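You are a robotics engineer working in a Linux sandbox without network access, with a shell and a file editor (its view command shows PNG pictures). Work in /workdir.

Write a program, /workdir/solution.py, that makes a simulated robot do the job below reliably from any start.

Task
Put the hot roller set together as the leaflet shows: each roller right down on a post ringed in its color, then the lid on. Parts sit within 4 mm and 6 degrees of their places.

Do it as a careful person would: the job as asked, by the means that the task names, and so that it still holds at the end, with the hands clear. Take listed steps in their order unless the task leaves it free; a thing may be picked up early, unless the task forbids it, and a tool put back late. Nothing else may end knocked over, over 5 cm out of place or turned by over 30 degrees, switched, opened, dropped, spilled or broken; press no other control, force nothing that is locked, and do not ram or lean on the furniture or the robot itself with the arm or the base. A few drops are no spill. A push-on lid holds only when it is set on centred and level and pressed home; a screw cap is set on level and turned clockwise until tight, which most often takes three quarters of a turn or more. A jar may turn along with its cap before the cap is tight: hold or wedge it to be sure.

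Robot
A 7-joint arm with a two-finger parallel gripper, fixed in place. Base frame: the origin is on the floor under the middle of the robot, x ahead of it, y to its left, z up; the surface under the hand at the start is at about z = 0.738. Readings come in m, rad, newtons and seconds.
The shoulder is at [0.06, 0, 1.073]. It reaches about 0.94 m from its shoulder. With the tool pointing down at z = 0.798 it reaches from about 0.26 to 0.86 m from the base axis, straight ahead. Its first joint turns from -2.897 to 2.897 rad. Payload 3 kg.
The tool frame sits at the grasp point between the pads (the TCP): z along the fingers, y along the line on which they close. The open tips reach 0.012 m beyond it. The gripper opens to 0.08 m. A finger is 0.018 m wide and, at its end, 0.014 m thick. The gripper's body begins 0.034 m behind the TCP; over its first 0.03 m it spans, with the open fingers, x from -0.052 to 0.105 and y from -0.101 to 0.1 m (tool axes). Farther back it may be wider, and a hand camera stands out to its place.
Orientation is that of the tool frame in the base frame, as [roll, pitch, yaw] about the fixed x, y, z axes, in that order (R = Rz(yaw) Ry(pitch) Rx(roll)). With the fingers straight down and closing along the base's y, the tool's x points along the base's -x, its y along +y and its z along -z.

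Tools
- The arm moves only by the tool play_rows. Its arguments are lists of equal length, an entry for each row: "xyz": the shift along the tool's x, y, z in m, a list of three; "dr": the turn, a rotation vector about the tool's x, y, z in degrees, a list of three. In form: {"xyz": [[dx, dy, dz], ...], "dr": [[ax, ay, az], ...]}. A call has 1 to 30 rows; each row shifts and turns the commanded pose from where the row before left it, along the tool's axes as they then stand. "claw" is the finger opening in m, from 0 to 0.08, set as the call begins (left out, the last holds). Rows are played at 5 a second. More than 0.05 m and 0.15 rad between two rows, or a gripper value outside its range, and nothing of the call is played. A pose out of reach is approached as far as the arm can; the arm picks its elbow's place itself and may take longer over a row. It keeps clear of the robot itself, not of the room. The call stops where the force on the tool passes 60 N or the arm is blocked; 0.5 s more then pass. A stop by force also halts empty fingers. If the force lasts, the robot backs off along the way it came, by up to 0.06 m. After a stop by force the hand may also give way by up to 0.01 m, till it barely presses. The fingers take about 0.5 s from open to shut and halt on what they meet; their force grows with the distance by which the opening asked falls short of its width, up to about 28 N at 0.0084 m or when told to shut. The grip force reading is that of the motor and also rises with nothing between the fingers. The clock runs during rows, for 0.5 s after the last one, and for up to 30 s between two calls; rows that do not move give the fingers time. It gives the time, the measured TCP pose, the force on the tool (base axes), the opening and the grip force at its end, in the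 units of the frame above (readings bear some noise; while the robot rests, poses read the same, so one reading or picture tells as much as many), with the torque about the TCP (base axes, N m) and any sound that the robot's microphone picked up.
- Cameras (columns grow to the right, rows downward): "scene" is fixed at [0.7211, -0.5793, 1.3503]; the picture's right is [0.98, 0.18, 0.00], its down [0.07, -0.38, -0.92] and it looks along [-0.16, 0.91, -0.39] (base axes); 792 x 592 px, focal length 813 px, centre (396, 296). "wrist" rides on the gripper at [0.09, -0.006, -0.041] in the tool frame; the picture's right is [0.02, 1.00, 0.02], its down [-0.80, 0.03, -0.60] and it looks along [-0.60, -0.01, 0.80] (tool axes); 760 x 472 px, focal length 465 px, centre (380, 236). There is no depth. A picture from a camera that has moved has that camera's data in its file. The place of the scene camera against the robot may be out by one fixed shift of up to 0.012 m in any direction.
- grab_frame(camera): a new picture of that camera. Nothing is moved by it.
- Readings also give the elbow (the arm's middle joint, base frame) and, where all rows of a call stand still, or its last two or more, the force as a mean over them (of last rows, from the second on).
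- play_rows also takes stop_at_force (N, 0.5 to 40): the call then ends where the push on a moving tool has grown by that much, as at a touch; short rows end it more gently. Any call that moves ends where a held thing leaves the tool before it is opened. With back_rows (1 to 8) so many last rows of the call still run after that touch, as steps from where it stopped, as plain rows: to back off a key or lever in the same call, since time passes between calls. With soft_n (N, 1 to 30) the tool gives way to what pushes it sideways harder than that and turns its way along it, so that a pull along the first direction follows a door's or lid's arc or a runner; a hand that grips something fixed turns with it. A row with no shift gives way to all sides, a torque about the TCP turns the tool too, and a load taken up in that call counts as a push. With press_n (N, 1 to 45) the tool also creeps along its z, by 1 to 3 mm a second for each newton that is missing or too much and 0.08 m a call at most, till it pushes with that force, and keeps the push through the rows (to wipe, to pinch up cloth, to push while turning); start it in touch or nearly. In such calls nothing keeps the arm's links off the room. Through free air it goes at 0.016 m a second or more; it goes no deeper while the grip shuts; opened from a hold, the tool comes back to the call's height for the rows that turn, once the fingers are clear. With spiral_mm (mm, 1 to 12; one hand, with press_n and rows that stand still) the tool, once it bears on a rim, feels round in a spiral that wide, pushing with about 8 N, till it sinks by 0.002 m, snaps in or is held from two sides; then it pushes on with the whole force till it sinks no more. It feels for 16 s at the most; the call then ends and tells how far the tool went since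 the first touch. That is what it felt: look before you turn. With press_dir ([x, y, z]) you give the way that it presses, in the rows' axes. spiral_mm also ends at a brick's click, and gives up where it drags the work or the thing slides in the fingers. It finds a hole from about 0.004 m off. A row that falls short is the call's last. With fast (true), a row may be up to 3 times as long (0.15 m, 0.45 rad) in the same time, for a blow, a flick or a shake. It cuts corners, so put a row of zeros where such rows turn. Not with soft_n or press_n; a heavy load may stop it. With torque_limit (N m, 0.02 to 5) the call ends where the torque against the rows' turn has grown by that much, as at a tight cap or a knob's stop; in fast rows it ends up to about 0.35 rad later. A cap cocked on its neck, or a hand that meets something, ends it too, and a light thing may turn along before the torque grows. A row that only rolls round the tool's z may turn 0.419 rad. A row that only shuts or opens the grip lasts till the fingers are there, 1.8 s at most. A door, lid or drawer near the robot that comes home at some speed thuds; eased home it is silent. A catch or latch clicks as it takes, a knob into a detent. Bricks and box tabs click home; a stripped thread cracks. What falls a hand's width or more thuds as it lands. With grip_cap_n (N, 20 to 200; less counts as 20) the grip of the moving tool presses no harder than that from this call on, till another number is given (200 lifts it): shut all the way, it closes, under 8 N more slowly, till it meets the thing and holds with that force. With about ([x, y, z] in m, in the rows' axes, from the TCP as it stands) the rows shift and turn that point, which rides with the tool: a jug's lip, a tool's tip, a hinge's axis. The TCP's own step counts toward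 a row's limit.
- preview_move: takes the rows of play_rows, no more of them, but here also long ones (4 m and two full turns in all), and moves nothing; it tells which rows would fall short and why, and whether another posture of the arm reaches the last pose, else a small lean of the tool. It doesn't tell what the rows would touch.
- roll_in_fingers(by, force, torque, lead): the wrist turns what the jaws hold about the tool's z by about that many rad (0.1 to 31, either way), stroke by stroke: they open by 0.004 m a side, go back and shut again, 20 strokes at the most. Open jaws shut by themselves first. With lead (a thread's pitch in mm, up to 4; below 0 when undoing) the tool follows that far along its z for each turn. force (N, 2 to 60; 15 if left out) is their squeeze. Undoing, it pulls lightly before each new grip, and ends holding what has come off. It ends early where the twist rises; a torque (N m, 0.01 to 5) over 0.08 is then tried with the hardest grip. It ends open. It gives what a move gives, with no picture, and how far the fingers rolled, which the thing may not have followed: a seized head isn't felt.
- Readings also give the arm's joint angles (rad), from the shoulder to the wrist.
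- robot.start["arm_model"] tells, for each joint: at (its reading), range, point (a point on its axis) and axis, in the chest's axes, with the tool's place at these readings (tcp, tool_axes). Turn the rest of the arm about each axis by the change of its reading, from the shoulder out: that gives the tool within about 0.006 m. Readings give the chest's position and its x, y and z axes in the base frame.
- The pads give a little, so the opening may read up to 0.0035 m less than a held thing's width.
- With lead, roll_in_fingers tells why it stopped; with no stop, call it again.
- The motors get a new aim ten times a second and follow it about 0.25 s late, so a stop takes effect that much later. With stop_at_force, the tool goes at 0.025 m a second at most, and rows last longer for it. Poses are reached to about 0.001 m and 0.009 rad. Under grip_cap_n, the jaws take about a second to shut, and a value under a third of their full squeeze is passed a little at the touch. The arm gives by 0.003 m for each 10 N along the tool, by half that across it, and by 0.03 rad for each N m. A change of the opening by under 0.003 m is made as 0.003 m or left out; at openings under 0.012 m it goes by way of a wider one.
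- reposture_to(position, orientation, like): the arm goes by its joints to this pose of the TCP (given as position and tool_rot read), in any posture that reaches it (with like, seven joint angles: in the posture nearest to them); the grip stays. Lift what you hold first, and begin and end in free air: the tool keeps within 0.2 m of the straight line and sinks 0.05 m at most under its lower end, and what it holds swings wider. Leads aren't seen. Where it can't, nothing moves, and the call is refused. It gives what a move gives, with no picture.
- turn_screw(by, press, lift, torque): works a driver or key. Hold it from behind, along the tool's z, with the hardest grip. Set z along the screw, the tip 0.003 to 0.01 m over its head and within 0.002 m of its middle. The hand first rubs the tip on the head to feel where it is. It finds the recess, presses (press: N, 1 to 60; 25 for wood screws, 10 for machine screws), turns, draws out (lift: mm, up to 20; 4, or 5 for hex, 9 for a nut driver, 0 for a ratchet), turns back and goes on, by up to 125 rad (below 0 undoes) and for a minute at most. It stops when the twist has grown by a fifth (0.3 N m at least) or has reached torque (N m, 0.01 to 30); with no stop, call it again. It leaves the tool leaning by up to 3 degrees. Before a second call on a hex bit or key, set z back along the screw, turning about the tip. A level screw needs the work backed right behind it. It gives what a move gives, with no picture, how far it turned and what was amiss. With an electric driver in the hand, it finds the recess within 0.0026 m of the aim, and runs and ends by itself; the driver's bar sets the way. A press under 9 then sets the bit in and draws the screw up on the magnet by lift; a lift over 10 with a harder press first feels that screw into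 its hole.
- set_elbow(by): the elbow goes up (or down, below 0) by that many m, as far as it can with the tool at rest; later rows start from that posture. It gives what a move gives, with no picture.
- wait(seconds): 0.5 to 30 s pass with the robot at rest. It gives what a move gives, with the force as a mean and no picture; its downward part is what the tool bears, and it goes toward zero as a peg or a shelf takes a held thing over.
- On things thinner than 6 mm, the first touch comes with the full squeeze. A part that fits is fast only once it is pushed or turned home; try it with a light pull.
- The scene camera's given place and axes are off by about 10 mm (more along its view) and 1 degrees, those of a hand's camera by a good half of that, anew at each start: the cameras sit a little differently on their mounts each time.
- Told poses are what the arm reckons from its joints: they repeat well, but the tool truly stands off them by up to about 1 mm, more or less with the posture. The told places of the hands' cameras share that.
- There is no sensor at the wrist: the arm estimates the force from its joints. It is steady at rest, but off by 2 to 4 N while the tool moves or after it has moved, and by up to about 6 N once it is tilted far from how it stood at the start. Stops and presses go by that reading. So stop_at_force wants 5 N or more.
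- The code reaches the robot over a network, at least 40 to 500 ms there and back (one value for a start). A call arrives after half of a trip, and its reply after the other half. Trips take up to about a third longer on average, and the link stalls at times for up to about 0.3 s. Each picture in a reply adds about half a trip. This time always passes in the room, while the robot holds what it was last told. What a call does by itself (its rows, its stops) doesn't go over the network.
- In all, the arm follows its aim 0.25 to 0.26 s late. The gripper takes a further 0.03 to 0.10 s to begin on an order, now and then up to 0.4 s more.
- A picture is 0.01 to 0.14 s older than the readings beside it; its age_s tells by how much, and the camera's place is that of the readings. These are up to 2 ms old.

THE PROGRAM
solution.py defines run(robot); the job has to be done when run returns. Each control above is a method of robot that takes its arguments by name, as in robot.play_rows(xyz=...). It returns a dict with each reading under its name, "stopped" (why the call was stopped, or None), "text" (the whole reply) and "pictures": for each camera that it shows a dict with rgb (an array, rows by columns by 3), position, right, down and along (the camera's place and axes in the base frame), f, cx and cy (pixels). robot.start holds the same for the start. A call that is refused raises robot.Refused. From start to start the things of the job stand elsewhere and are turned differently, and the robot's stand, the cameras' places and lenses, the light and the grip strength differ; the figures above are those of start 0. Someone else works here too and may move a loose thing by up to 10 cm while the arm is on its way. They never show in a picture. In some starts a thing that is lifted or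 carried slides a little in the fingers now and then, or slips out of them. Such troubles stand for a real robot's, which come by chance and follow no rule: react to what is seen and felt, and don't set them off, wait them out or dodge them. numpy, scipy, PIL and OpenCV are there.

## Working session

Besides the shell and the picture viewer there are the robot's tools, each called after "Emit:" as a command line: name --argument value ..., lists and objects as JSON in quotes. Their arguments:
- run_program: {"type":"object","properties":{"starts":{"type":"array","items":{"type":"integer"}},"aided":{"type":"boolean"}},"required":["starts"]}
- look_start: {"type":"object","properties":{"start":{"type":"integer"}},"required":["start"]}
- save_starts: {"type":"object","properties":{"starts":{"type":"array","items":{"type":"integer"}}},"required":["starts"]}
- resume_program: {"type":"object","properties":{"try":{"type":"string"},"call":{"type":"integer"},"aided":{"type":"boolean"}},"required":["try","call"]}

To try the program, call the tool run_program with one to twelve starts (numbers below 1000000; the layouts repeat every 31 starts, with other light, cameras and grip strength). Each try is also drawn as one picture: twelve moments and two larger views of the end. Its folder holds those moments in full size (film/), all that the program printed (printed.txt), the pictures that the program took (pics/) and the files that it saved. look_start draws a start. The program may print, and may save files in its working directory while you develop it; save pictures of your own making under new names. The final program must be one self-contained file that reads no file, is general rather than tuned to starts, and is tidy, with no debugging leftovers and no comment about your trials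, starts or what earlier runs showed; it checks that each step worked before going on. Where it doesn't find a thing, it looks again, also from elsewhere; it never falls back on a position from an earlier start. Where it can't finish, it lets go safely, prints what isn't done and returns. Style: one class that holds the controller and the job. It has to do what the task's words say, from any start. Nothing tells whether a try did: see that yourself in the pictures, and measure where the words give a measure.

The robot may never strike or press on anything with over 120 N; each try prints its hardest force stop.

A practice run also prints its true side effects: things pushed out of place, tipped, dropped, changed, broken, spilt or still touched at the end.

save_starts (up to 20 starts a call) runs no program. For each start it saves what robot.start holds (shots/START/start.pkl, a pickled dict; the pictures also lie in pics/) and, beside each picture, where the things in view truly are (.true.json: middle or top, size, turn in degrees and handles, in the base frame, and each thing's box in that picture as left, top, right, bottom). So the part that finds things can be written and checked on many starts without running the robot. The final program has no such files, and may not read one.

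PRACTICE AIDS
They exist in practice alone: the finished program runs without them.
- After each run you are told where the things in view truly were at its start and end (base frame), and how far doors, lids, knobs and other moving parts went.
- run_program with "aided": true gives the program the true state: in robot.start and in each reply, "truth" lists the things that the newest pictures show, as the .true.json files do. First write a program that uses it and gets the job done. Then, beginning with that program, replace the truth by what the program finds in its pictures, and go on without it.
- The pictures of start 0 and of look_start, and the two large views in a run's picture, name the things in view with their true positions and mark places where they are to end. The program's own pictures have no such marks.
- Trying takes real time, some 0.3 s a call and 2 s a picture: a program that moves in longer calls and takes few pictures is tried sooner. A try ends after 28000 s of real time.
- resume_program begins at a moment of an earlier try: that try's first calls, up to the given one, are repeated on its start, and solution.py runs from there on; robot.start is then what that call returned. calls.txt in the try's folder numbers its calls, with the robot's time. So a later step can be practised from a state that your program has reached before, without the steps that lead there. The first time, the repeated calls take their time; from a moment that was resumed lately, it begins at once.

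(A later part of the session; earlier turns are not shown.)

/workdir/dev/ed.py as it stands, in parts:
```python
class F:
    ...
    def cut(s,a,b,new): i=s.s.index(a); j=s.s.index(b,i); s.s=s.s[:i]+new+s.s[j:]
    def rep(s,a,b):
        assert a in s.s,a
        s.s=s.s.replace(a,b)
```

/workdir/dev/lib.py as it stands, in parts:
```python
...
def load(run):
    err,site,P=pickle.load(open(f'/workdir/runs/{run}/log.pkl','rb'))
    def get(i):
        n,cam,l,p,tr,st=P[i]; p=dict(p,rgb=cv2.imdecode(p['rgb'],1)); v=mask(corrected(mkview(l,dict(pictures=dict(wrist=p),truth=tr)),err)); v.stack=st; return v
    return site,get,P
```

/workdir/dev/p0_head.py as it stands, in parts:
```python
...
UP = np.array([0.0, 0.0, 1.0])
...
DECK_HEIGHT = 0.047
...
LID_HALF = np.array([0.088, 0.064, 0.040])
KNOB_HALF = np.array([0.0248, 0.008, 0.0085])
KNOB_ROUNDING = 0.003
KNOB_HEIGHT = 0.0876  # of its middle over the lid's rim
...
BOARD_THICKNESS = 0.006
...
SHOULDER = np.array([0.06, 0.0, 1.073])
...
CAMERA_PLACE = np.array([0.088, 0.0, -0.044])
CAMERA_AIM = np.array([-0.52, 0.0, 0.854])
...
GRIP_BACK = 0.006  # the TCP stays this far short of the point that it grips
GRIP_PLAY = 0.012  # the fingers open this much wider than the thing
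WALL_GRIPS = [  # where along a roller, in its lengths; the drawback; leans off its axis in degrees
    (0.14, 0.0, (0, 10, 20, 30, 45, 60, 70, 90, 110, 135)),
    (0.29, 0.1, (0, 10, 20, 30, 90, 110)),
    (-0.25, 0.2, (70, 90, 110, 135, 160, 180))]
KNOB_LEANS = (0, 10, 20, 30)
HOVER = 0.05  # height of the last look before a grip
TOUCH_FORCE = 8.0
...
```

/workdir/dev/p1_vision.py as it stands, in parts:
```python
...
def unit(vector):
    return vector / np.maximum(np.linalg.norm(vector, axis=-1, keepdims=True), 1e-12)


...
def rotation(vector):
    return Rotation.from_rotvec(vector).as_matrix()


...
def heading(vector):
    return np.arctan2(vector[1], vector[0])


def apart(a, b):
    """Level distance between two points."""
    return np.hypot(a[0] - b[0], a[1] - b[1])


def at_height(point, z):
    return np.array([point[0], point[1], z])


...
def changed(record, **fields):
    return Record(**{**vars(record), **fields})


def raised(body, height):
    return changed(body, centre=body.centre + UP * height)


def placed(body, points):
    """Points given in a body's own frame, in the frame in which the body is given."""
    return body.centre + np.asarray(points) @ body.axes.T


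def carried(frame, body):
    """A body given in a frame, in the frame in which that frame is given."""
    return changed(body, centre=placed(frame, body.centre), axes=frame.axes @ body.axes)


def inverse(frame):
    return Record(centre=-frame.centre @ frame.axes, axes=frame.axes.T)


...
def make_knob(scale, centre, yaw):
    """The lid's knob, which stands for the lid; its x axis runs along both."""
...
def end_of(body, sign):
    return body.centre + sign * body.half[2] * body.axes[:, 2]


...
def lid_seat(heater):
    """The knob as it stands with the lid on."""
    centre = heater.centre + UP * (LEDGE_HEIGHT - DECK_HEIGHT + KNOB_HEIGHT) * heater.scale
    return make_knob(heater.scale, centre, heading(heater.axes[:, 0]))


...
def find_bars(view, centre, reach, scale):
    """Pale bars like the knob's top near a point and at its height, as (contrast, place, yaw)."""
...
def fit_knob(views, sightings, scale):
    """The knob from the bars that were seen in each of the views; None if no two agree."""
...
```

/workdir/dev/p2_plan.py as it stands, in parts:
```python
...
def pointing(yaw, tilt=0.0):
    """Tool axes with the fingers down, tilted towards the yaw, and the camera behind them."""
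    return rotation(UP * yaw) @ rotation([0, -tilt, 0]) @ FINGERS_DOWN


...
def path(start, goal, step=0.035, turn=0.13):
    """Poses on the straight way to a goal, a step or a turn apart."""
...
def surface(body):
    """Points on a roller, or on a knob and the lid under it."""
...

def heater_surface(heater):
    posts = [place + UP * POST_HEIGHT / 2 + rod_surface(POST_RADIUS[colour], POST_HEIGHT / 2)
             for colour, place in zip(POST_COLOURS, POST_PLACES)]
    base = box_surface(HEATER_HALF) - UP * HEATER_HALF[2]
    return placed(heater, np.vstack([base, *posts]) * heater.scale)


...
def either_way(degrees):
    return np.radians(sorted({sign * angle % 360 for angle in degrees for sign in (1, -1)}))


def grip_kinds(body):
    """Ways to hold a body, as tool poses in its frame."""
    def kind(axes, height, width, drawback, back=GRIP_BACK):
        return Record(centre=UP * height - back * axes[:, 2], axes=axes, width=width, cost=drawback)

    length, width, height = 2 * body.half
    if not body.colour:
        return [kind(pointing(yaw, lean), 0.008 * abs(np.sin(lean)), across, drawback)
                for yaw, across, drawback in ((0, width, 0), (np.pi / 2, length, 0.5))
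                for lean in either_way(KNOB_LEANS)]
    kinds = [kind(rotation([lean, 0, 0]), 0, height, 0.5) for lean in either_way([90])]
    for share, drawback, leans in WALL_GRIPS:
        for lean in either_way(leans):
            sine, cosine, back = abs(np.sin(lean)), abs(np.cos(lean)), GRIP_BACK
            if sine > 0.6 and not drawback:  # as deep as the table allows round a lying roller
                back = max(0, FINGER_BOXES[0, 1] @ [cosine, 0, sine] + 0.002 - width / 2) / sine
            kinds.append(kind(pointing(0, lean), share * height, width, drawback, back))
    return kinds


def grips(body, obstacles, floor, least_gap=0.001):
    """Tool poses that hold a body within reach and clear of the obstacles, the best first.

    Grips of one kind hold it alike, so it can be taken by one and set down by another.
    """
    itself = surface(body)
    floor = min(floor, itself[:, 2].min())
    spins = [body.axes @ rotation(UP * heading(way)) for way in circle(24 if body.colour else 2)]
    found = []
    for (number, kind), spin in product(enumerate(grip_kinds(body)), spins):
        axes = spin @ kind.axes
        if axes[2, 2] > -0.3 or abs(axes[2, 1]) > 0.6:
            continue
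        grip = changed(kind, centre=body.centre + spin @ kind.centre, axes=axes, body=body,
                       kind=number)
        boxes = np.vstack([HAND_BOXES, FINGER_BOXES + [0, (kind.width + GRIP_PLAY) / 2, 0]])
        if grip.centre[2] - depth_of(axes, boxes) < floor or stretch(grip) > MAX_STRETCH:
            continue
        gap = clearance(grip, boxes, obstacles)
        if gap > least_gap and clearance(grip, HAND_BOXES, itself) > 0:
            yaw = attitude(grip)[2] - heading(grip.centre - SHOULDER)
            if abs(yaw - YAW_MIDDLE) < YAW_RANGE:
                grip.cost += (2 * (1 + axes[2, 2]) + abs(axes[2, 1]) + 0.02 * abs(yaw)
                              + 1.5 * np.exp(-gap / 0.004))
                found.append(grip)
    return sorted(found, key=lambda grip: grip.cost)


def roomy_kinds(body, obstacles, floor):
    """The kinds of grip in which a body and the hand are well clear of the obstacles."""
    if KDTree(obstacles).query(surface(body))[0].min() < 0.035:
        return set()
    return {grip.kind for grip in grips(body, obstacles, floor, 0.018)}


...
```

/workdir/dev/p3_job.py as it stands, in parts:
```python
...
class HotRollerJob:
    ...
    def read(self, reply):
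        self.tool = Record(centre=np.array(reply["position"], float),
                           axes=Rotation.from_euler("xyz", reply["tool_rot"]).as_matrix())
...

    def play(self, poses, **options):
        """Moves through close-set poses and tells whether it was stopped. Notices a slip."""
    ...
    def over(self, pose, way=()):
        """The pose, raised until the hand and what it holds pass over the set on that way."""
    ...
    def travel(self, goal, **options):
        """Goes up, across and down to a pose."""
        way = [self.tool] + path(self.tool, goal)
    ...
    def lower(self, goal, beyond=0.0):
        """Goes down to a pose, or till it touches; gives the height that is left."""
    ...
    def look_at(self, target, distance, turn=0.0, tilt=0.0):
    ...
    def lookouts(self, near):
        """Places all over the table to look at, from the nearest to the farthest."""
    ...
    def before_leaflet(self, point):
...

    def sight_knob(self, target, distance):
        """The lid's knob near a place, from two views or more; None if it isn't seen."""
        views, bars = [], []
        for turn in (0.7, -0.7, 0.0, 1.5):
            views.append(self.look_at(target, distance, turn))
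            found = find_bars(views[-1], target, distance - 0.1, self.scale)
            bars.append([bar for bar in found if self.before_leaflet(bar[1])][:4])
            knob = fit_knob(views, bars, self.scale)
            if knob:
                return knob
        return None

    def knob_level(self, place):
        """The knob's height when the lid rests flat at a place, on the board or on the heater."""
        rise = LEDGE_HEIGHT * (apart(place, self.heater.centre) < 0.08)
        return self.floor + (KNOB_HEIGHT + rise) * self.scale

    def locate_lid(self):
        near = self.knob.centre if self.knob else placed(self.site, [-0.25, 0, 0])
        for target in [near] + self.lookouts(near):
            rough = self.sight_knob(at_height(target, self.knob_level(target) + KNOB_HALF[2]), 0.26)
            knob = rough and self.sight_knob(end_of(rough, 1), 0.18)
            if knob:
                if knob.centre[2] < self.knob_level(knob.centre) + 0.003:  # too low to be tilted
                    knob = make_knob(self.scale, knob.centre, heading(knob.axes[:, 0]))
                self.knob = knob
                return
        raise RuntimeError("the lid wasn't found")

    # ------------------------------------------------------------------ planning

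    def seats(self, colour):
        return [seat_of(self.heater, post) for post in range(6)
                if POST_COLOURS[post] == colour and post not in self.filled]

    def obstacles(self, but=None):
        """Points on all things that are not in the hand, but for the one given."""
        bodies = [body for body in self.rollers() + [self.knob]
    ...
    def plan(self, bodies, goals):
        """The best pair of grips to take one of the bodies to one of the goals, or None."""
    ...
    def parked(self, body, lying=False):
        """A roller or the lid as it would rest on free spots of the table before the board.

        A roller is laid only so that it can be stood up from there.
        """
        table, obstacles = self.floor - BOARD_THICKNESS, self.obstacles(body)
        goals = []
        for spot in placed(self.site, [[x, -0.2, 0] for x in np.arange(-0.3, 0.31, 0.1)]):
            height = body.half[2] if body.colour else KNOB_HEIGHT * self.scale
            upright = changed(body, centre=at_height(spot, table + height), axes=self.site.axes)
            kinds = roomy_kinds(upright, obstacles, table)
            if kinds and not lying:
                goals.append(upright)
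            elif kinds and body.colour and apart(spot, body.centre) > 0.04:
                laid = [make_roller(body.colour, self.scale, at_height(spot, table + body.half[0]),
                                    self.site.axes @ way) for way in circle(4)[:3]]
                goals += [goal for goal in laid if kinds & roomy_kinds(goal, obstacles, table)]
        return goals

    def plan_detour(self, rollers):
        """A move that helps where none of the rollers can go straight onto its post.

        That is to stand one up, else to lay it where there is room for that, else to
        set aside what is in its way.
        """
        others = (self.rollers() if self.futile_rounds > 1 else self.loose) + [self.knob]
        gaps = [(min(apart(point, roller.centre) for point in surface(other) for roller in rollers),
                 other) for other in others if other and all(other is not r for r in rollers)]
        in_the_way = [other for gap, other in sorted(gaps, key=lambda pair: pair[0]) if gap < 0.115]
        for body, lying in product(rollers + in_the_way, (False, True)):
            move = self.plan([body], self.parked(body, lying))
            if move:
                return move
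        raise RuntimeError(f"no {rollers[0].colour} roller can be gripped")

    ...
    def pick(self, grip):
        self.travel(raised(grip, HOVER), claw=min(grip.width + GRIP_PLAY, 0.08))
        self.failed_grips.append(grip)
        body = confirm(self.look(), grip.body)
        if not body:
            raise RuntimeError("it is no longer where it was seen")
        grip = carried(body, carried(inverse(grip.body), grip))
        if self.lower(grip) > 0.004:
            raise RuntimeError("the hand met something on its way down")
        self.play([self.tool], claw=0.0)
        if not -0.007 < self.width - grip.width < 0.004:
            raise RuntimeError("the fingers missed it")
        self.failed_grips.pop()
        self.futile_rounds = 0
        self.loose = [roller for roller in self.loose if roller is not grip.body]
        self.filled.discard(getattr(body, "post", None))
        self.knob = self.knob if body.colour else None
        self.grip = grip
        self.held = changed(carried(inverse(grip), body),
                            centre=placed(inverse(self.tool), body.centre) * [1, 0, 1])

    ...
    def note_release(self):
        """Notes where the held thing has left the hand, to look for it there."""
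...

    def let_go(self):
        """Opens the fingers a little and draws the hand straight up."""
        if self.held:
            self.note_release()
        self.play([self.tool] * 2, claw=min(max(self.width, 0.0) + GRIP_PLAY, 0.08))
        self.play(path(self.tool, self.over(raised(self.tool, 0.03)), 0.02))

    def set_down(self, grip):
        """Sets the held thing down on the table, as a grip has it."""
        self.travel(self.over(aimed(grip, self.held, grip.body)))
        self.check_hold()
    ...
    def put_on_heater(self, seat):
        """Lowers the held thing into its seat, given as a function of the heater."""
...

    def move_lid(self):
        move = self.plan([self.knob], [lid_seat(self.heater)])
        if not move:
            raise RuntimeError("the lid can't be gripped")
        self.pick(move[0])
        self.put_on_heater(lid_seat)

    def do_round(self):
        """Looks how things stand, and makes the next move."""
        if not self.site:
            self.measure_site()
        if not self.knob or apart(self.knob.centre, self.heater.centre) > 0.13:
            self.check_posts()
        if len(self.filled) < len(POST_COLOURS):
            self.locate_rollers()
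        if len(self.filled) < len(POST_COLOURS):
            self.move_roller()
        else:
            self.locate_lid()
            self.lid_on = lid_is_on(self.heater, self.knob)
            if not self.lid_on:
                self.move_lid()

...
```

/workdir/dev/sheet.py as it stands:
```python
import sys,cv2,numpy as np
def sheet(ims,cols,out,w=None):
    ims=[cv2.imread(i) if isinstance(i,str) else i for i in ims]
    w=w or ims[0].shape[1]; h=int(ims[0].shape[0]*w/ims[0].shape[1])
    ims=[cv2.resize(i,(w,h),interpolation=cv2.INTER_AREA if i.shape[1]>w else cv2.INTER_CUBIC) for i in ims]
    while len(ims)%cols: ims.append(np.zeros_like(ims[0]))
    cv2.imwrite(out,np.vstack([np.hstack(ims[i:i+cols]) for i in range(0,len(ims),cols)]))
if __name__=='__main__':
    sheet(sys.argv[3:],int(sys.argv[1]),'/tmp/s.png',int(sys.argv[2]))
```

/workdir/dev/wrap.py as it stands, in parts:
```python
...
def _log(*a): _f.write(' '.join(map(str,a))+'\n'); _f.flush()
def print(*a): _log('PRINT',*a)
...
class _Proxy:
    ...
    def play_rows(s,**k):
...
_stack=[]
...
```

```bash
cd /workdir && cat > /tmp/v.py <<'E'
import sys; sys.path.insert(0,'dev')
from lib import *
ims=[]
for run,idx in (('020_start139',[94,99]),):
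    site,get,P=load(run)
    for i in idx: ims.append(get(i).rgb[...,::-1].clip(0,255).astype(np.uint8))
for s in (144,145,146,149):
    f=sorted(glob.glob(f'runs/020_start{s}/film/*.png'))[-1]; im=cv2.imread(f); print(im.shape); ims.append(cv2.resize(im,(760,472)))
sheet(ims,2,'/tmp/s.png',700)
E
python3 /tmp/v.py; grep -n -A12 'INJ drop None' runs/020_start144/out.txt | cut -c1-200; grep -n -A14 'INJ drop pink 5' runs/020_start149/out.txt | cut -c1-200
```

```text
(400, 640, 3)
(400, 640, 3)
(400, 640, 3)
(400, 640, 3)
128:INJ drop None 10 14 [-77.6  -3.  210.8]
129-PRINT Setback: it slipped out of the fingers.
130-383/p126 t787 sight_knob None
131-391/p130 t803 sight_knob None
132-399/p134 t819 sight_knob None
133-407/p138 t835 sight_knob None
134-415/p142 t851 sight_knob None
135-423/p146 t868 sight_knob None
136-429/p149 t881 sight_knob knob [-242.8  209.1   47.5] axis [-17.1 -35.   92.1] yaw 80.4
137-437/p153 t898 sight_knob None
138-    reposture 445 [0.325, -0.414, -0.635, 2.567, -0.302, 0.937, -1.377] [-0.3, -0.335, -0.023, 2.578, -0.007, 0.899, -1.607] 2.1 None [-0.1 -0.1 -0.3]
139-446/p157 t918 sight_knob None
140-    reposture 448 [0.276, 0.18, 0.689, 2.035, -0.138, 0.976, -0.653] [0.895, 0.14, 0.045, 2.039, -0.005, 0.969, -0.745] 2.2 None [ 0.  -0.1  0. ]
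19:INJ drop pink 5 16 [-15.2 -24.5 182.1]
20-    call 68 147.6  0.0 {'heard': 'thud'} ['put_on_heater', 'travel'] [-75.3 -42.5 173.8]
21-PRINT Setback: it slipped out of the fingers.
22-    reposture 72 [1.19, 0.572, -1.215, 1.929, 0.524, 1.136, -0.965] [0.021, 0.239, 0.101, 1.953, -0.091, 1.033, -0.555] 3.3 None [-0.3 -0.1  0.2]
23-75/p25 t162 check_posts set(); heater [658.2  73.3 798. ] yaw -91.5 s 0.997
24-101/p38 t223 locate_rollers teal [297.5  79.8  30.8]; purple [275.3 -63.9  32.1]; teal [161.4  16.7  32.3]; purple [146.3  95.3  31.1]; pink [180.5 -53.4  30.2]
25-105/p40 t231 sight_knob knob [-231.2  -55.3   86.8] yaw -79.7
26-109/p42 t241 sight_knob knob [-231.4  -55.2   86.9] yaw -79.6
27-109/p42 t241 locate_lid knob [-231.4  -55.2   86.9] yaw -79.6; False
28-111/p42 t241 plan grip k0 [180.5 -53.4  44.9] lean [-0.  0.] psi 56 cost 0.03; grip k0 [-56.3 -29.8  92.4] lean [0. 0.] psi 32 cost 0.08
29-114/p43 t251 lower -0.1; [-2.1, -0.9, -0.2]
30-115/p43 t253 pick [-0.7 -0.  14.4]; 23.8
31-121/p44 t265 lower -0.4; [1.3, -0.6, -0.7]
32-127/p46 t275 check_posts {1}; heater [658.2  73.3 798. ] yaw -91.5 s 0.997
33-151/p58 t329 locate_rollers teal [297.1  79.3  31. ]; purple [275.6 -63.8  31.6]; teal [161.6  17.   31.6]; purple [146.3  94.9  31.2]
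```

View /tmp/s.png

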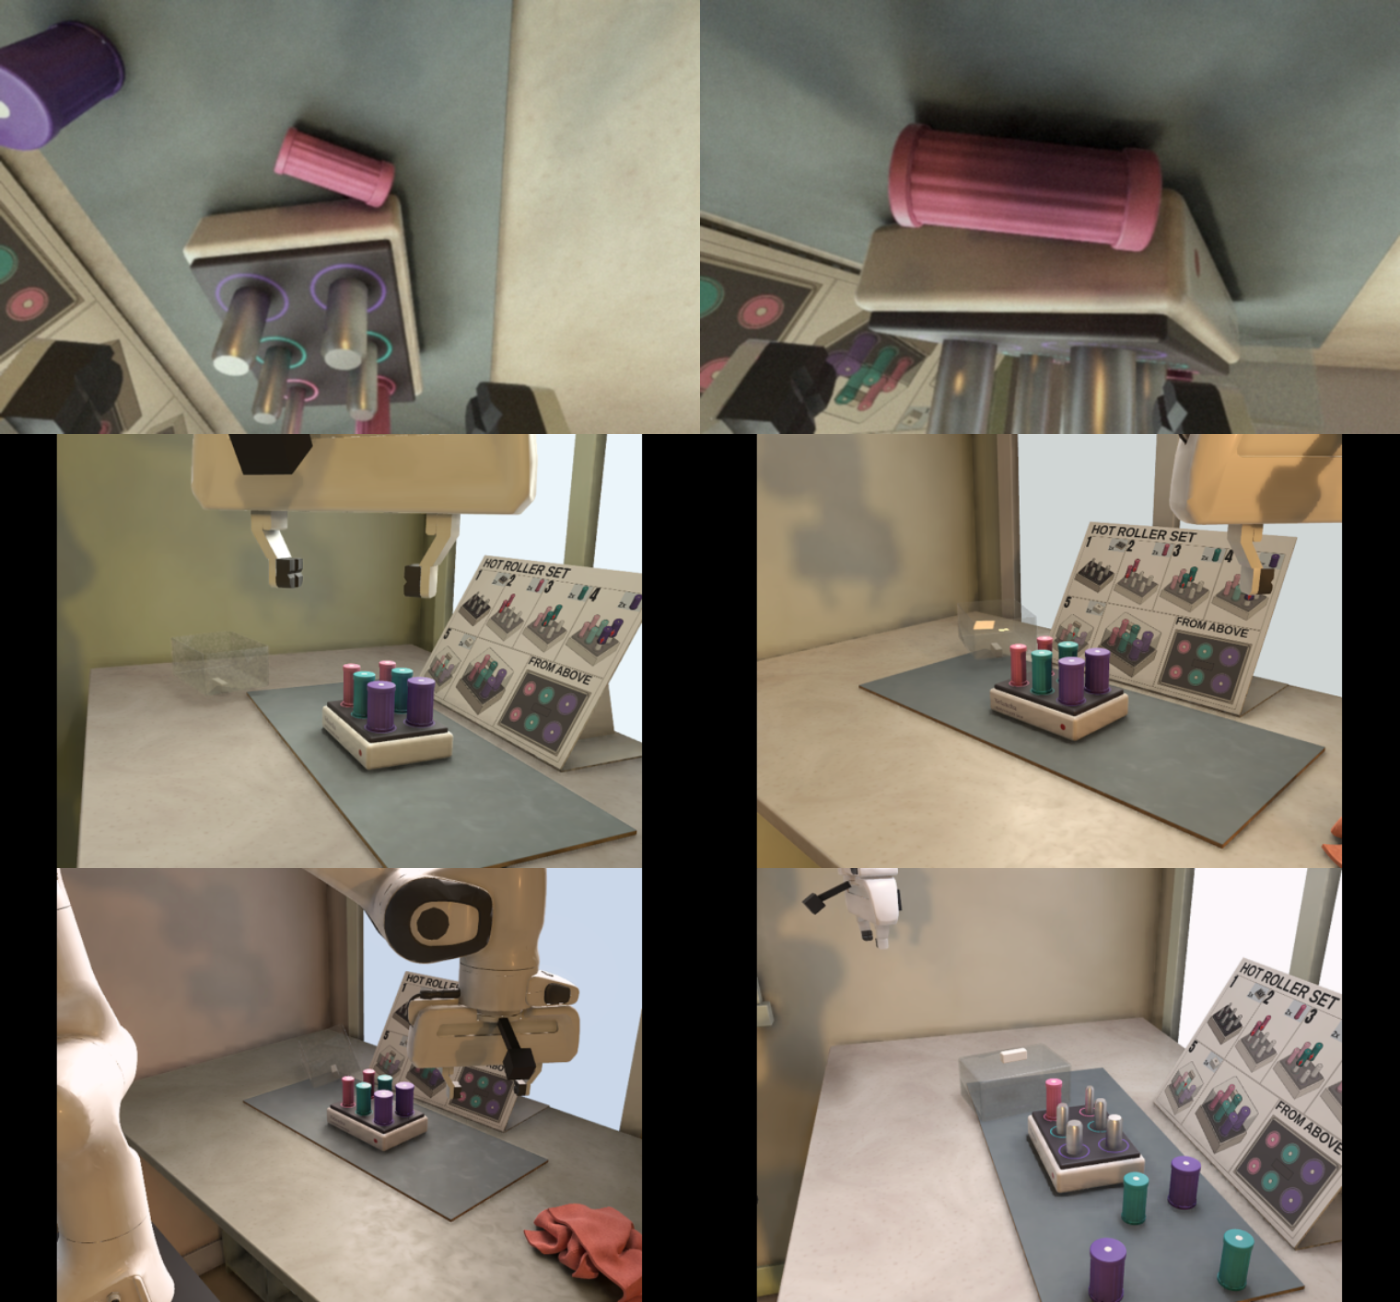

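```bash
cd /workdir && for d in runs/0*_start*; do [ -f $d/out.txt ] || continue; awk -v d=$d '/INJ drop/{inj=NR} /PRINT Setback: it slipped/{ if (NR-inj>3 || inj==0) {print d; print "   " substr(p2,1,130); print "   " substr(p1,1,200)} } {p2=p1; p1=$0}' $d/out.txt; done
```

```text
runs/008_start17
   147/p41 t308 pick [0.2 0.  5.6]; 15.7
       call 149 311.4 stopped in row 9: the held thing left the tool; the commanded pose is now the me [-0.9, -0.5, 0.3] 0.0 
runs/010_start1
   288/p100 t580 check_hold  TRUE [-0.3 -0.2 -1.3] tilt 91
       call 290 584.6 stopped in row 7: the held thing left the tool; the commanded pose is now the me [0.8, -0.7, 0.8] 0.0 {'heard': 'thud'}
runs/013_start117
   286/p100 t582 pick [12.1  0.  19.1]; 31.0
       call 288 585.5 row 12: the held thing left the tool; 0.0 {'heard': 'thud, thud'} ['put_on_heater', 'travel'] [ 193.9 -180.9  152.1]
runs/013_start117
   320/p113 t648 pick [13.  -0.  18.8]; 31.0
       call 322 651.3 row 12: the held thing left the tool; 0.0 {'heard': 'thud'} ['put_on_heater', 'travel'] [  47.5 -221.2  151.8]
runs/016_start121
   171/p51 t316 pick [ 0.  -0.   6.2]; 15.2
       call 173 318.3 row 5: the held thing left the tool;  0.0  ['put_on_heater', 'travel'] [-238.6  -11.7  170.4]
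runs/016_start121
   195/p59 t361 pick [-0.4 -0.   5.6]; 15.2
       call 197 363.0 row 4: the held thing left the tool;  0.0  ['put_on_heater', 'travel'] [-243.7  -11.7  160.2]
runs/017_start1
   246/p76 t476 pick [-0.2 -0.   5.8]; 14.8
       call 248 477.5 row 3: the held thing left the tool;  0.0  ['put_on_heater', 'travel'] [-238.4  -12.8  135. ]
runs/017_start26
   78/p26 t120 pick [16.3 -0.   5.6]; 22.5
       call 82 126.2 row 7: the held thing left the tool;  0.0  ['set_down', 'lower'] [   0.1 -183.9   84.7]
runs/019_start136
   167/p53 t375 pick [ 0.9 -0.  15.2]; 28.8
       call 169 378.1 row 7: the held thing left the tool;  0.0 {'heard': 'thud'} ['put_on_heater', 'travel'] [  56.6 -129.6  125.4]
```

```bash
cd /workdir && grep -H 'INJ drop None' runs/*/out.txt | cut -c1-100; cat > /tmp/v.py <<'E'
import sys; sys.path.insert(0,'dev')
from lib import *
ims=[]
for s in (144,145,146):
    site,get,P=load(f'020_start{s}')
    best=[]
    for i,p in enumerate(P):
        for x in p[4] or []:
            if 'lid' in x['name'] and x['tilt']>30 and p[1]=='wrist':
                d=np.array(x['centre'])-p[3]['position']; best.append((np.linalg.norm(d)+2*(1-unit(d)@p[3]['along']),i,x))
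    best.sort(key=lambda b:b[0]); print(s,len(best),best[0][1:],placed(inverse(site),best[0][2]['centre'])*1000)
    for b in best[0],best[len(best)//12]: ims.append(get(b[1]).rgb[...,::-1].clip(0,255).astype(np.uint8))
sheet(ims,2,'/tmp/s.png',700)
E
python3 /tmp/v.py
```

```text
runs/020_start140/out.txt:INJ drop None 6 15 [-243.4   11.   177.7]
runs/020_start141/out.txt:INJ drop None 5 14 [-235.4  -23.4  178. ]
runs/020_start143/out.txt:INJ drop None 4 18 [-247.3  -34.5  167.9]
runs/020_start144/out.txt:INJ drop None 10 14 [-77.6  -3.  210.8]
runs/020_start145/out.txt:INJ drop None 13 17 [-53.5   8.5 171.6]
runs/020_start146/out.txt:INJ drop None 14 20 [-85.6  -7.4 179.3]
144 226 (294, {'name': 'heater lid', 'centre': [0.421, 0.491, 0.786], 'size': [0.178, 0.129, 0.098], 'yaw': -70.0, 'tilt': 180, 'foot_top_z': [0.737, 0.835]}) [-377.  -175.7   -4.2]
145 220 (231, {'name': 'heater lid', 'centre': [0.742, 0.495, 0.786], 'size': [0.172, 0.125, 0.095], 'yaw': -112.0, 'tilt': 180, 'foot_top_z': [0.739, 0.834]}) [-296.8  145.2    1.4]
146 225 (236, {'name': 'heater lid', 'centre': [0.779, 0.466, 0.791], 'size': [0.178, 0.129, 0.098], 'yaw': 59.0, 'tilt': 161, 'foot_top_z': [0.724, 0.858]}) [-302.6  118.6    1.2]
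```

View /tmp/s.png

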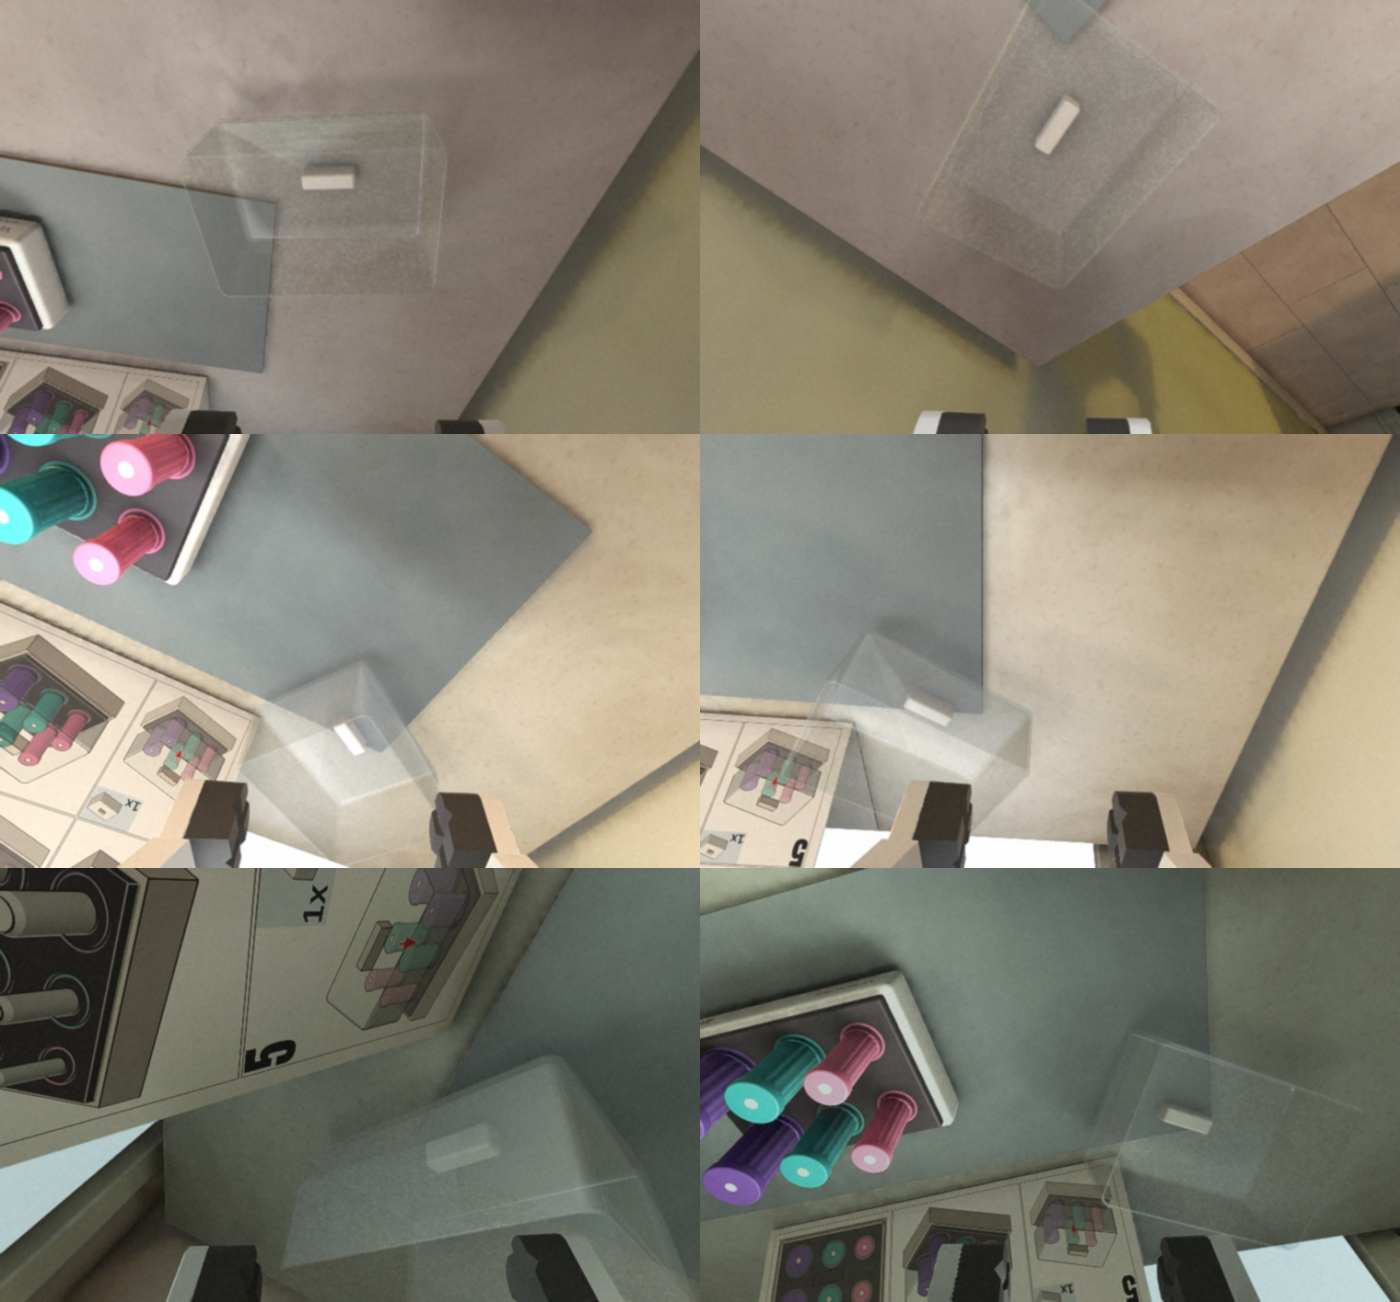

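```bash
cd /workdir && mkdir -p dev/bak_v1 && cp dev/p[0-3]_*.py dev/bak_v1/ && cat dev/mc.py && cat dev/ed.py && sed -n 356,392p dev/p1_vision.py
```

```text
import os; os.environ['OMP_NUM_THREADS']='1'; os.environ['OPENBLAS_NUM_THREADS']='1'
from lib import *
import json,multiprocessing as mp,collections
L=[]
for n in range(31):
    T={}
    for f in glob.glob(f'/workdir/shots/{n}/pics/*.true.json'):
        for t in json.load(open(f))['things']: T[t['name'],tuple(np.round(t['centre'],2))]=t
    T=list(T.values())
    if any(t['name']=='roller heater' for t in T) and sum(t['name'].endswith('roller') for t in T)==6 and any(t['name']=='heater lid' for t in T): L.append(T)
class J(HotRollerJob):
    def read(s,r): s.tool=Record(centre=np.array([.4,.2,1.]),axes=FINGERS_DOWN)
    def can_reach(s,g): return True
    def locate_lid(s): pass
    def pick(s,g):
        s.futile_rounds=0; s.loose=[r for r in s.loose if r is not g.body]; s.filled.discard(getattr(g.body,'post',None)); s.log.append(('e' if g.kind<2 else '%d'%round(np.degrees(np.arccos(np.clip(-g.axes[:,2]@g.body.axes[:,2],-1,1))))) if g.body.colour else 'lid')
    def put_on_heater(s,seat): s.loose.append(None); s.log[-1]+='P'
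    def set_down(s,g):
        if g.body.colour: s.loose.append(g.body); s.log[-1]+='S' if stands(g.body) else 'L'
        else: s.knob=g.body
    def shove(s,a,b):
        s.futile_rounds=0; s.loose=[r if r is not a.body else changed(r,centre=r.centre+unit(b.centre-a.centre)*.04) for r in s.loose]; s.log.append('push')
def one(seed):
    rng=np.random.default_rng(seed); T=L[seed%len(L)]; j=J(Record(start=None)); j.log=[]
    h=[t for t in T if t['name']=='roller heater'][0]; l=[t for t in T if t['name']=='heater lid'][0]; R=[t for t in T if t['name'].endswith('roller')]
    j.scale=sc=rng.uniform(.97,1.03); j.floor=R[0]['centre'][2]-.031*sc
    j.heater=j.site=Record(centre=at_height(h['centre'],j.floor+.047*sc),axes=rotation(UP*np.radians(h[YK])),scale=sc); j.leaflet=leaflet_surface(j.site)
    j.knob=make_knob(sc,at_height(l['centre'],j.floor+KNOB_HEIGHT*sc),np.radians(l[YK]))
    R=[make_roller(t['name'].split()[1],sc,np.array(t['centre'])) for t in R]; R.sort(key=lambda r:(COLOURS.index(r.colour),apart(r.centre,j.site.centre)))
    k=rng.integers(6); j.filled=set([1,0,3,2,5,4][:k]); j.loose=R[k+1:]; O=KDTree(j.obstacles()[len(j.leaflet):])
    while 1:
        d=circle(360)[rng.integers(360)]
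        if MODE=='push': c=R[k].centre+d*rng.uniform(.08,.11); d=rotation(UP*rng.normal(0,.1))@d
        else: c=placed(j.site,[rng.uniform(-.3,.45),rng.uniform(-.3,.2),0])
        p=placed(inverse(j.site),c); on=abs(p[1]-.01)<BY and abs(p[0])<BX
        r=make_roller(R[k].colour,sc,at_height(c,j.floor+R[k].half[0]-.006*(not on)),d)
        if O.query(surface(r))[0].min()>.006 and not over_heater(j.heater,c) and apart(c,j.knob.centre)>.07 and placed(inverse(j.site),surface(r))[:,1].max()<.195: break
    j.loose=[r]+j.loose; t=time.time()
    for n in range(14):
        if len(j.filled)==6 or all(map(stands,j.loose)) and n and not j.futile_rounds: break
        try: j.move_roller()
        except RuntimeError:
            j.futile_rounds+=1; j.log.append('x')
            if j.futile_rounds>2: j.log.append('FAIL'); break
    else: j.log.append('LOOP')
    return seed,r.colour,(p[:2]*1000).round(),(j.site.axes.T@d*10)[:2].round(),'%.2f'%apart(c,SHOULDER),' '.join(j.log),time.time()-t
MODE=sys.argv[1]; b=[t for T in L for t in T if t['name']=='roller board'][0]; YK=[k for k in b if k in('turn','yaw','turned')][0]; BX,BY=b['size'][0]/2,b['size'][1]/2
if __name__=='__main__':
    with mp.Pool() as P: out=P.map(one,range(int(sys.argv[2])),1)
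    print(len(L),BX,BY,collections.Counter(o[5] for o in out).most_common(14),'%.1fs'%np.mean([o[-1] for o in out]))
    bad=[o for o in out if 'FAIL' in o[5] or 'LOOP' in o[5]]; print(len(bad),'bad')
    for o in bad[:25]: print(*o[:-1])
class F:
    def __init__(s,p): s.p='/workdir/dev/'+p; s.s=open(s.p).read()
    def __enter__(s): return s
    def __exit__(s,e,*a):
        if e is None: open(s.p,'w').write(s.s)
    def cut(s,a,b,new): i=s.s.index(a); j=s.s.index(b,i); s.s=s.s[:i]+new+s.s[j:]
    def rep(s,a,b):
        assert a in s.s,a
        s.s=s.s.replace(a,b)
    Gives the error, the heater, and by how much the worst view disagrees with the others.
    """
    traces = [[(post, trace_ring(view, seen, post, 0.004)) for post in range(6)]
              for view, seen in zip(views, sightings)]

    def unpacked(x):
        heater = Record(centre=x[6:9], axes=rotation(UP * x[9]), scale=x[10])
        return x[:6], heater, x[11:].reshape(-1, 3)

    def misfit(x):
        error, heater, shifts = unpacked(x)
        parts = [error / np.repeat([0.01, 0.015], 3), shifts.ravel() / 0.0004]
        for view, shift, rings in zip(views, shifts, traces):
            view = corrected(changed(view, eye=view.eye + shift), error)
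            parts += [ring_misfit(view, heater, post, pixels) / 0.0003 for post, pixels in rings]
        return np.concatenate(parts)

    first = sightings[0]
    x = np.r_[np.zeros(6), first.centre, heading(first.axes[:, 0]), first.scale,
              np.zeros(3 * len(views))]
    for loss in ("linear", "soft_l1"):
        x = least_squares(misfit, x, x_scale="jac", loss=loss, f_scale=2, max_nfev=30).x
    error, heater, shifts = unpacked(x)
    return error, heater, np.linalg.norm(shifts, axis=1).max()


def outline(view, body, count=90):
    """Points spread along a body's outline, and the outward directions in the picture."""
    points = placed(body, body.hull)
    pixels = project(view, points)
    order = cv2.convexHull(pixels.astype(np.float32), returnPoints=False).ravel()
    order = np.r_[order, order[0]]
    sides = np.diff(pixels[order], axis=0)
    way = np.r_[0, np.cumsum(np.linalg.norm(np.diff(points[order], axis=0), axis=1))]
    stops = (np.arange(count) + 0.5) / count * way[-1]
    spread = np.column_stack([np.interp(stops, way, column) for column in points[order].T])
    normals = unit(sides[np.searchsorted(way, stops) - 1][:, ::-1] * [1, -1])
```

```bash
cd /workdir && cat > dev/t15.py <<'E'
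import os; os.environ['OMP_NUM_THREADS']='1'; os.environ['OPENBLAS_NUM_THREADS']='1'
from lib import *
import re
for run in sys.argv[1:]:
    site,get,P=load(run); sc=site.scale; floor=site.centre[2]-DECK_HEIGHT*sc
    T=[x for p in P for x in p[4] or [] if 'lid' in x['name']][-1]
    L=open(f'/workdir/runs/{run}/out.txt').read().split('INJ drop None')[1]
    ends=[int(x) for x in re.findall(r'/p(\d+) t\d+ sight_knob None',L)][:11]
    print(run,placed(inverse(site),T['centre'])*1000,T['tilt'],T['yaw'])
    for e in ends:
        V=[get(i) for i in range(e-3,e+1)]
        tg=placed(V[0].tool,CAMERA_PLACE+.26*CAMERA_AIM)
        if apart(tg,T['centre'])>.25: continue
        tg=at_height(tg,floor+.025)
        B=[find_bars(v,tg,.2,sc)[:4] for v in V]
        k=fit_knob(V,B,sc)
        print('  ',e,placed(inverse(site),tg)*1000,[[('%.2f'%b[0]+'*'*int(apart(b[1],T['centre'])<.04)) for b in bb] for bb in B],k and ((placed(inverse(site),k.centre)+UP*DECK_HEIGHT*sc)*1000,k.axes[:,2]*100,np.degrees(heading(k.axes[:,0])).round()))
E
cd dev; python3 t15.py 020_start144 020_start145 020_start146; nproc
```

```text
020_start144 [-377.  -175.7   -4.2] 180 -70.0
   134 [-201.     0.7  -22.4] [['0.54*', '0.24', '0.18', '0.15'], ['0.38', '0.26', '0.22', '0.16'], ['0.28', '0.24', '0.22', '0.12'], ['0.40*']] (array([-376.7, -176.3,    4.2]), array([ -0.,   0., 100.]), np.float64(110.0))
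   142 [-201.1 -200.6  -22.4] [['0.56*', '0.10'], ['0.65*'], ['0.55*'], ['0.53*']] (array([-376.7, -176.2,    4.1]), array([ -0.,   0., 100.]), np.float64(109.0))
   161 [-400.1 -201.   -22.4] [['0.51*'], ['0.38*'], ['0.46*'], ['0.61*']] (array([-376.7, -176.3,    3.1]), array([  0.,   0., 100.]), np.float64(110.0))
020_start145 [-296.8  145.2    1.4] 180 -112.0
   100 [-200.1   -0.5  -20.9] [['0.31*', '0.25', '0.22', '0.14'], ['0.29', '0.27*', '0.12'], ['0.31*', '0.24', '0.18'], ['0.48*']] (array([-296.5,  143.8,    9.8]), array([  0.,  -0., 100.]), np.float64(67.0))
   120 [-400.9    0.5  -20.9] [[], ['0.31', '0.23*', '0.10'], ['0.32*'], []] (array([-296.3,  142.9,   11. ]), array([  0.,  -0., 100.]), np.float64(67.0))
020_start146 [-302.6  118.6    1.2] 161 59.0
   55 [-200.1   -0.1  -22.5] [['0.49*', '0.11'], ['0.51*', '0.22', '0.22', '0.17'], ['0.52*', '0.23', '0.23'], ['0.59*', '0.19']] (array([-295.7,  129.4,   12.4]), array([-26.4,  16.8,  95. ]), np.float64(59.0))
   75 [-400.     1.1  -22.5] [['0.64*'], ['0.31*', '0.12'], ['0.52*'], []] (array([-295.9,  129.6,   12.6]), array([-22.6,  21.6,  95. ]), np.float64(56.0))
2
```

```bash
cd /workdir && cat > /tmp/e.py <<'E'
import sys; sys.path.insert(0,'dev')
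from ed import F
with F('p0_head.py') as f:
    f.rep('KNOB_HALF =','LID_WALL = 0.002\nKNOB_HALF =')
    f.rep('KNOB_LEANS = (0, 10, 20, 30)\n','LID_LEANS = (0, 10, 20, 30)\nRIM_DEPTH = 0.012  # a lid that lies upside down is gripped by its wall, this far from the rim\n')
with F('p2_plan.py') as f:
    f.cut('    def kind(axes, height, width','    for share, drawback, leans in WALL_GRIPS','''    def kind(axes, point, width, drawback, back=GRIP_BACK):
        return Record(centre=point - back * axes[:, 2], axes=axes, width=width, cost=drawback,
                      opening=float(np.clip(width + GRIP_PLAY, 0.028, 0.08)))

    length, width, height = 2 * body.half
    if not body.colour:
        scale = body.half[0] / KNOB_HALF[0]
        rim = np.array([LID_HALF[0] - LID_WALL / 2, 0, RIM_DEPTH - KNOB_HEIGHT]) * scale
        kinds = []
        for lean in either_way(LID_LEANS):
            knob = UP * 0.008 * abs(np.sin(lean))
            kinds += [kind(pointing(0, lean), knob, width, 0.0),
                      kind(pointing(np.pi / 2, lean), knob, length, 0.5)]
            kinds += [kind(pointing(yaw, np.pi + lean), rim, LID_WALL, 1.0)
                      for yaw in either_way([90])]
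        return kinds
    skew, diagonal = np.arctan2(width, height), np.hypot(width, height) - 0.001
    kinds = [kind(rotation([lean, 0, 0]) @ rotation(UP * turn), 0, across, drawback)
             for turn, across, drawback in ((0, height, 0.5), (skew, diagonal, 2),
                                            (-skew, diagonal, 2)) for lean in either_way([90])]
''')
    f.rep('kind(pointing(0, lean), share * height, width','kind(pointing(0, lean), UP * share * height, width')
    f.rep('[0, (kind.width + GRIP_PLAY) / 2, 0]','[0, kind.opening / 2, 0]')
    f.rep('def heater_surface(heater):','''def resting(body, axes, spot):
    """The body, turned to the given axes, as it rests on a spot."""
    points = surface(changed(body, centre=np.zeros(3), axes=axes))
    foot = at_height(points.mean(axis=0), points[:, 2].min())
    return changed(body, centre=spot - foot, axes=axes)


def heater_surface(heater):''')
with F('p3_job.py') as f:
    f.cut('    def sight_knob(self','    def knob_level','''    def sight_knob(self, target, distance, depths=(0.0,)):
        """The lid's knob near a place or so far under it, from two views or more; else None."""
        views, bars = [], []
        for turn in (0.7, -0.7, 0.0, 1.5):
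            views.append(self.look_at(target, distance, turn))
            bars.append([])
            for depth in depths:
                found = find_bars(views[-1], target - UP * depth, distance + depth - 0.1, self.scale)
                bars[-1] += [bar for bar in found if self.before_leaflet(bar[1])][:4]
            knob = fit_knob(views, bars, self.scale)
            if knob:
                return knob
        return None

''')
    f.cut('    def locate_lid(self):','    # ------------------------------------------------------------------ planning','''    def tell_posture(self, knob):
        """The knob with its z axis away from the clear lid. Its height tells how the lid rests."""
        height = (knob.centre[2] - self.floor) / self.scale
        level = make_knob(self.scale, knob.centre, heading(knob.axes[:, 0]))
        if height > LID_HALF[1] + 0.008:
            return level if knob.centre[2] < self.knob_level(knob.centre) + 0.003 else knob
        if height < LID_HALF[1] / 2:
            return rolled(knob, np.pi)
        lid = rolled(level, np.pi / 2)  # the fingertips feel on which side of the knob it lies
        probe = Record(centre=placed(lid, LID_HALF * [0, 1, -1] * self.scale),
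                       axes=pointing(heading(knob.centre - SHOULDER)))
        self.travel(raised(probe, 0.03), claw=0.0)
        touched = self.lower(probe) > 0.005
        return lid if touched else rolled(lid, np.pi)

    def locate_lid(self):
        near = self.knob.centre if self.knob else placed(self.site, [-0.25, 0, 0])
        for count, target in enumerate([near] + self.lookouts(near)):
            target = at_height(target, self.knob_level(target) + KNOB_HALF[2])
            rough = self.sight_knob(target, 0.26, (0.0, 0.07) if count else (0.0,))
            knob = rough and self.sight_knob(end_of(rough, 1), 0.18)
            if knob:
                self.knob = self.tell_posture(knob)
                return
        raise RuntimeError("the lid wasn't found")

''')
    f.cut('        A roller is laid only so','    def plan_detour','''        It is laid on its side only so that it can be stood up from there.
        """
        table, obstacles = self.floor - BOARD_THICKNESS, self.obstacles(body)
        goals = []
        for spot in placed(self.site, [[x, -0.2, 0] for x in np.arange(-0.3, 0.31, 0.1)]):
            spot = at_height(spot, table)
            upright = resting(body, self.site.axes, spot)
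            kinds = roomy_kinds(upright, obstacles, table)
            if kinds and not lying:
                goals.append(upright)
            elif kinds and apart(spot, body.centre) > 0.04:
                laid = [resting(body, rotation(UP * yaw) @ rolled(self.site, -np.pi / 2).axes, spot)
                        for yaw in either_way([0, 90])]
                goals += [goal for goal in laid if kinds & roomy_kinds(goal, obstacles, table)]
        return goals

''')
    f.rep('claw=min(grip.width + GRIP_PLAY, 0.08))\n        self.failed','claw=grip.opening)\n        self.failed')
    f.cut('    def let_go(self):','    def set_down','''    def let_go(self):
        """Opens the fingers a little, backs them out if one is inside the lid, and draws them up."""
        back = 0.04 if self.held and self.grip.width == LID_WALL else 0.0
        if self.held:
            self.note_release()
        self.play([self.tool] * 2, claw=min(max(self.width, 0.0) + GRIP_PLAY, 0.08))
        clear = changed(self.tool, centre=placed(self.tool, -UP * back))
        self.play(path(self.tool, clear, 0.01) + path(clear, self.over(raised(clear, 0.03)), 0.02))

''')
    f.cut('    def move_lid(self):','    def do_round','''    def move_lid(self):
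        """Puts the lid on; one that has tipped over is turned back by a quarter turn instead."""
        lid = self.knob
        upright = lid.axes[2, 2] > 0.5
        goals = [lid_seat(self.heater)] if upright else self.parked(lid, lid.axes[2, 2] < -0.5)
        move = self.plan([lid], goals)
        if not move:
            raise RuntimeError("the lid can't be gripped")
        self.pick(move[0])
        if upright:
            self.put_on_heater(lid_seat)
        else:
            self.set_down(move[1])

''')
with F('p1_vision.py') as f:
    f.rep('def placed(body, points):','''def rolled(body, angle):
    return changed(body, axes=body.axes @ rotation([angle, 0, 0]))


def placed(body, points):''')
E
python3 /tmp/e.py && sed -i "s/'e' if g.kind<2 else/'e' if g.kind<2 else 'd' if g.kind<6 else/" dev/mc.py && cat > dev/inj3.py <<'E'
# lid-only practice with forced drops over the heater
_rng=None; _left=2
def INJECT(s,k):
    global _rng,_left
    if _rng is None: _rng=np.random.default_rng(int(s.start['position'][0]*1e4+s.start['position'][2]*1e7))
    j=s.job
    if j.held and _left and not j.held.colour and _stack[-2:]==['put_on_heater','travel'] and len(k['xyz'])>9:
        _left-=1; P=placed(j.tool,np.cumsum(k['xyz'],axis=0)); want=_rng.uniform(.03,.16)
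        t=j.tool; n=0
        for a,b in zip(k['xyz'],k['dr']):
            t=carried(t,Record(centre=np.array(a),axes=rotation(np.radians(b)))); n+=1
            if apart(t.centre,j.heater.centre)<want: break
        r=s.r.play_rows(xyz=k['xyz'][:n],dr=k['dr'][:n])
        _log('INJ drop',j.held.colour,n,len(k['xyz']),placed(inverse(j.site),r['position'])*1000)
        s.r.play_rows(xyz=[[0,0,0]]*3,dr=[[0,0,0]]*3,claw=min(j.width+.015,.08)); s.n+=2
        return dict(xyz=[[0,0,0]],dr=[[0,0,0]],claw=0.)
E
dev/build.sh dev/wrap.py dev/inj3.py; cd dev; python3 mc.py any 120
```

```text
1531 solution.py
17 0.3395 0.14 [('45P', 25), ('70S', 23), ('60P', 10), ('70P', 8), ('110L 45P', 8), ('90L 70S', 7), ('90L 45P', 6), ('110L 70S', 4), ('60S', 4), ('eL 45P', 3), ('eL 70S', 3), ('70L 45P', 2), ('x dL 45P', 1), ('eL 60P', 1)] 2.6s
2 bad
53 purple [-52. 167.] [10. -3.] 0.79 x x x FAIL
103 pink [-163.  130.] [-6.  8.] 0.83 lid x x x FAIL
```

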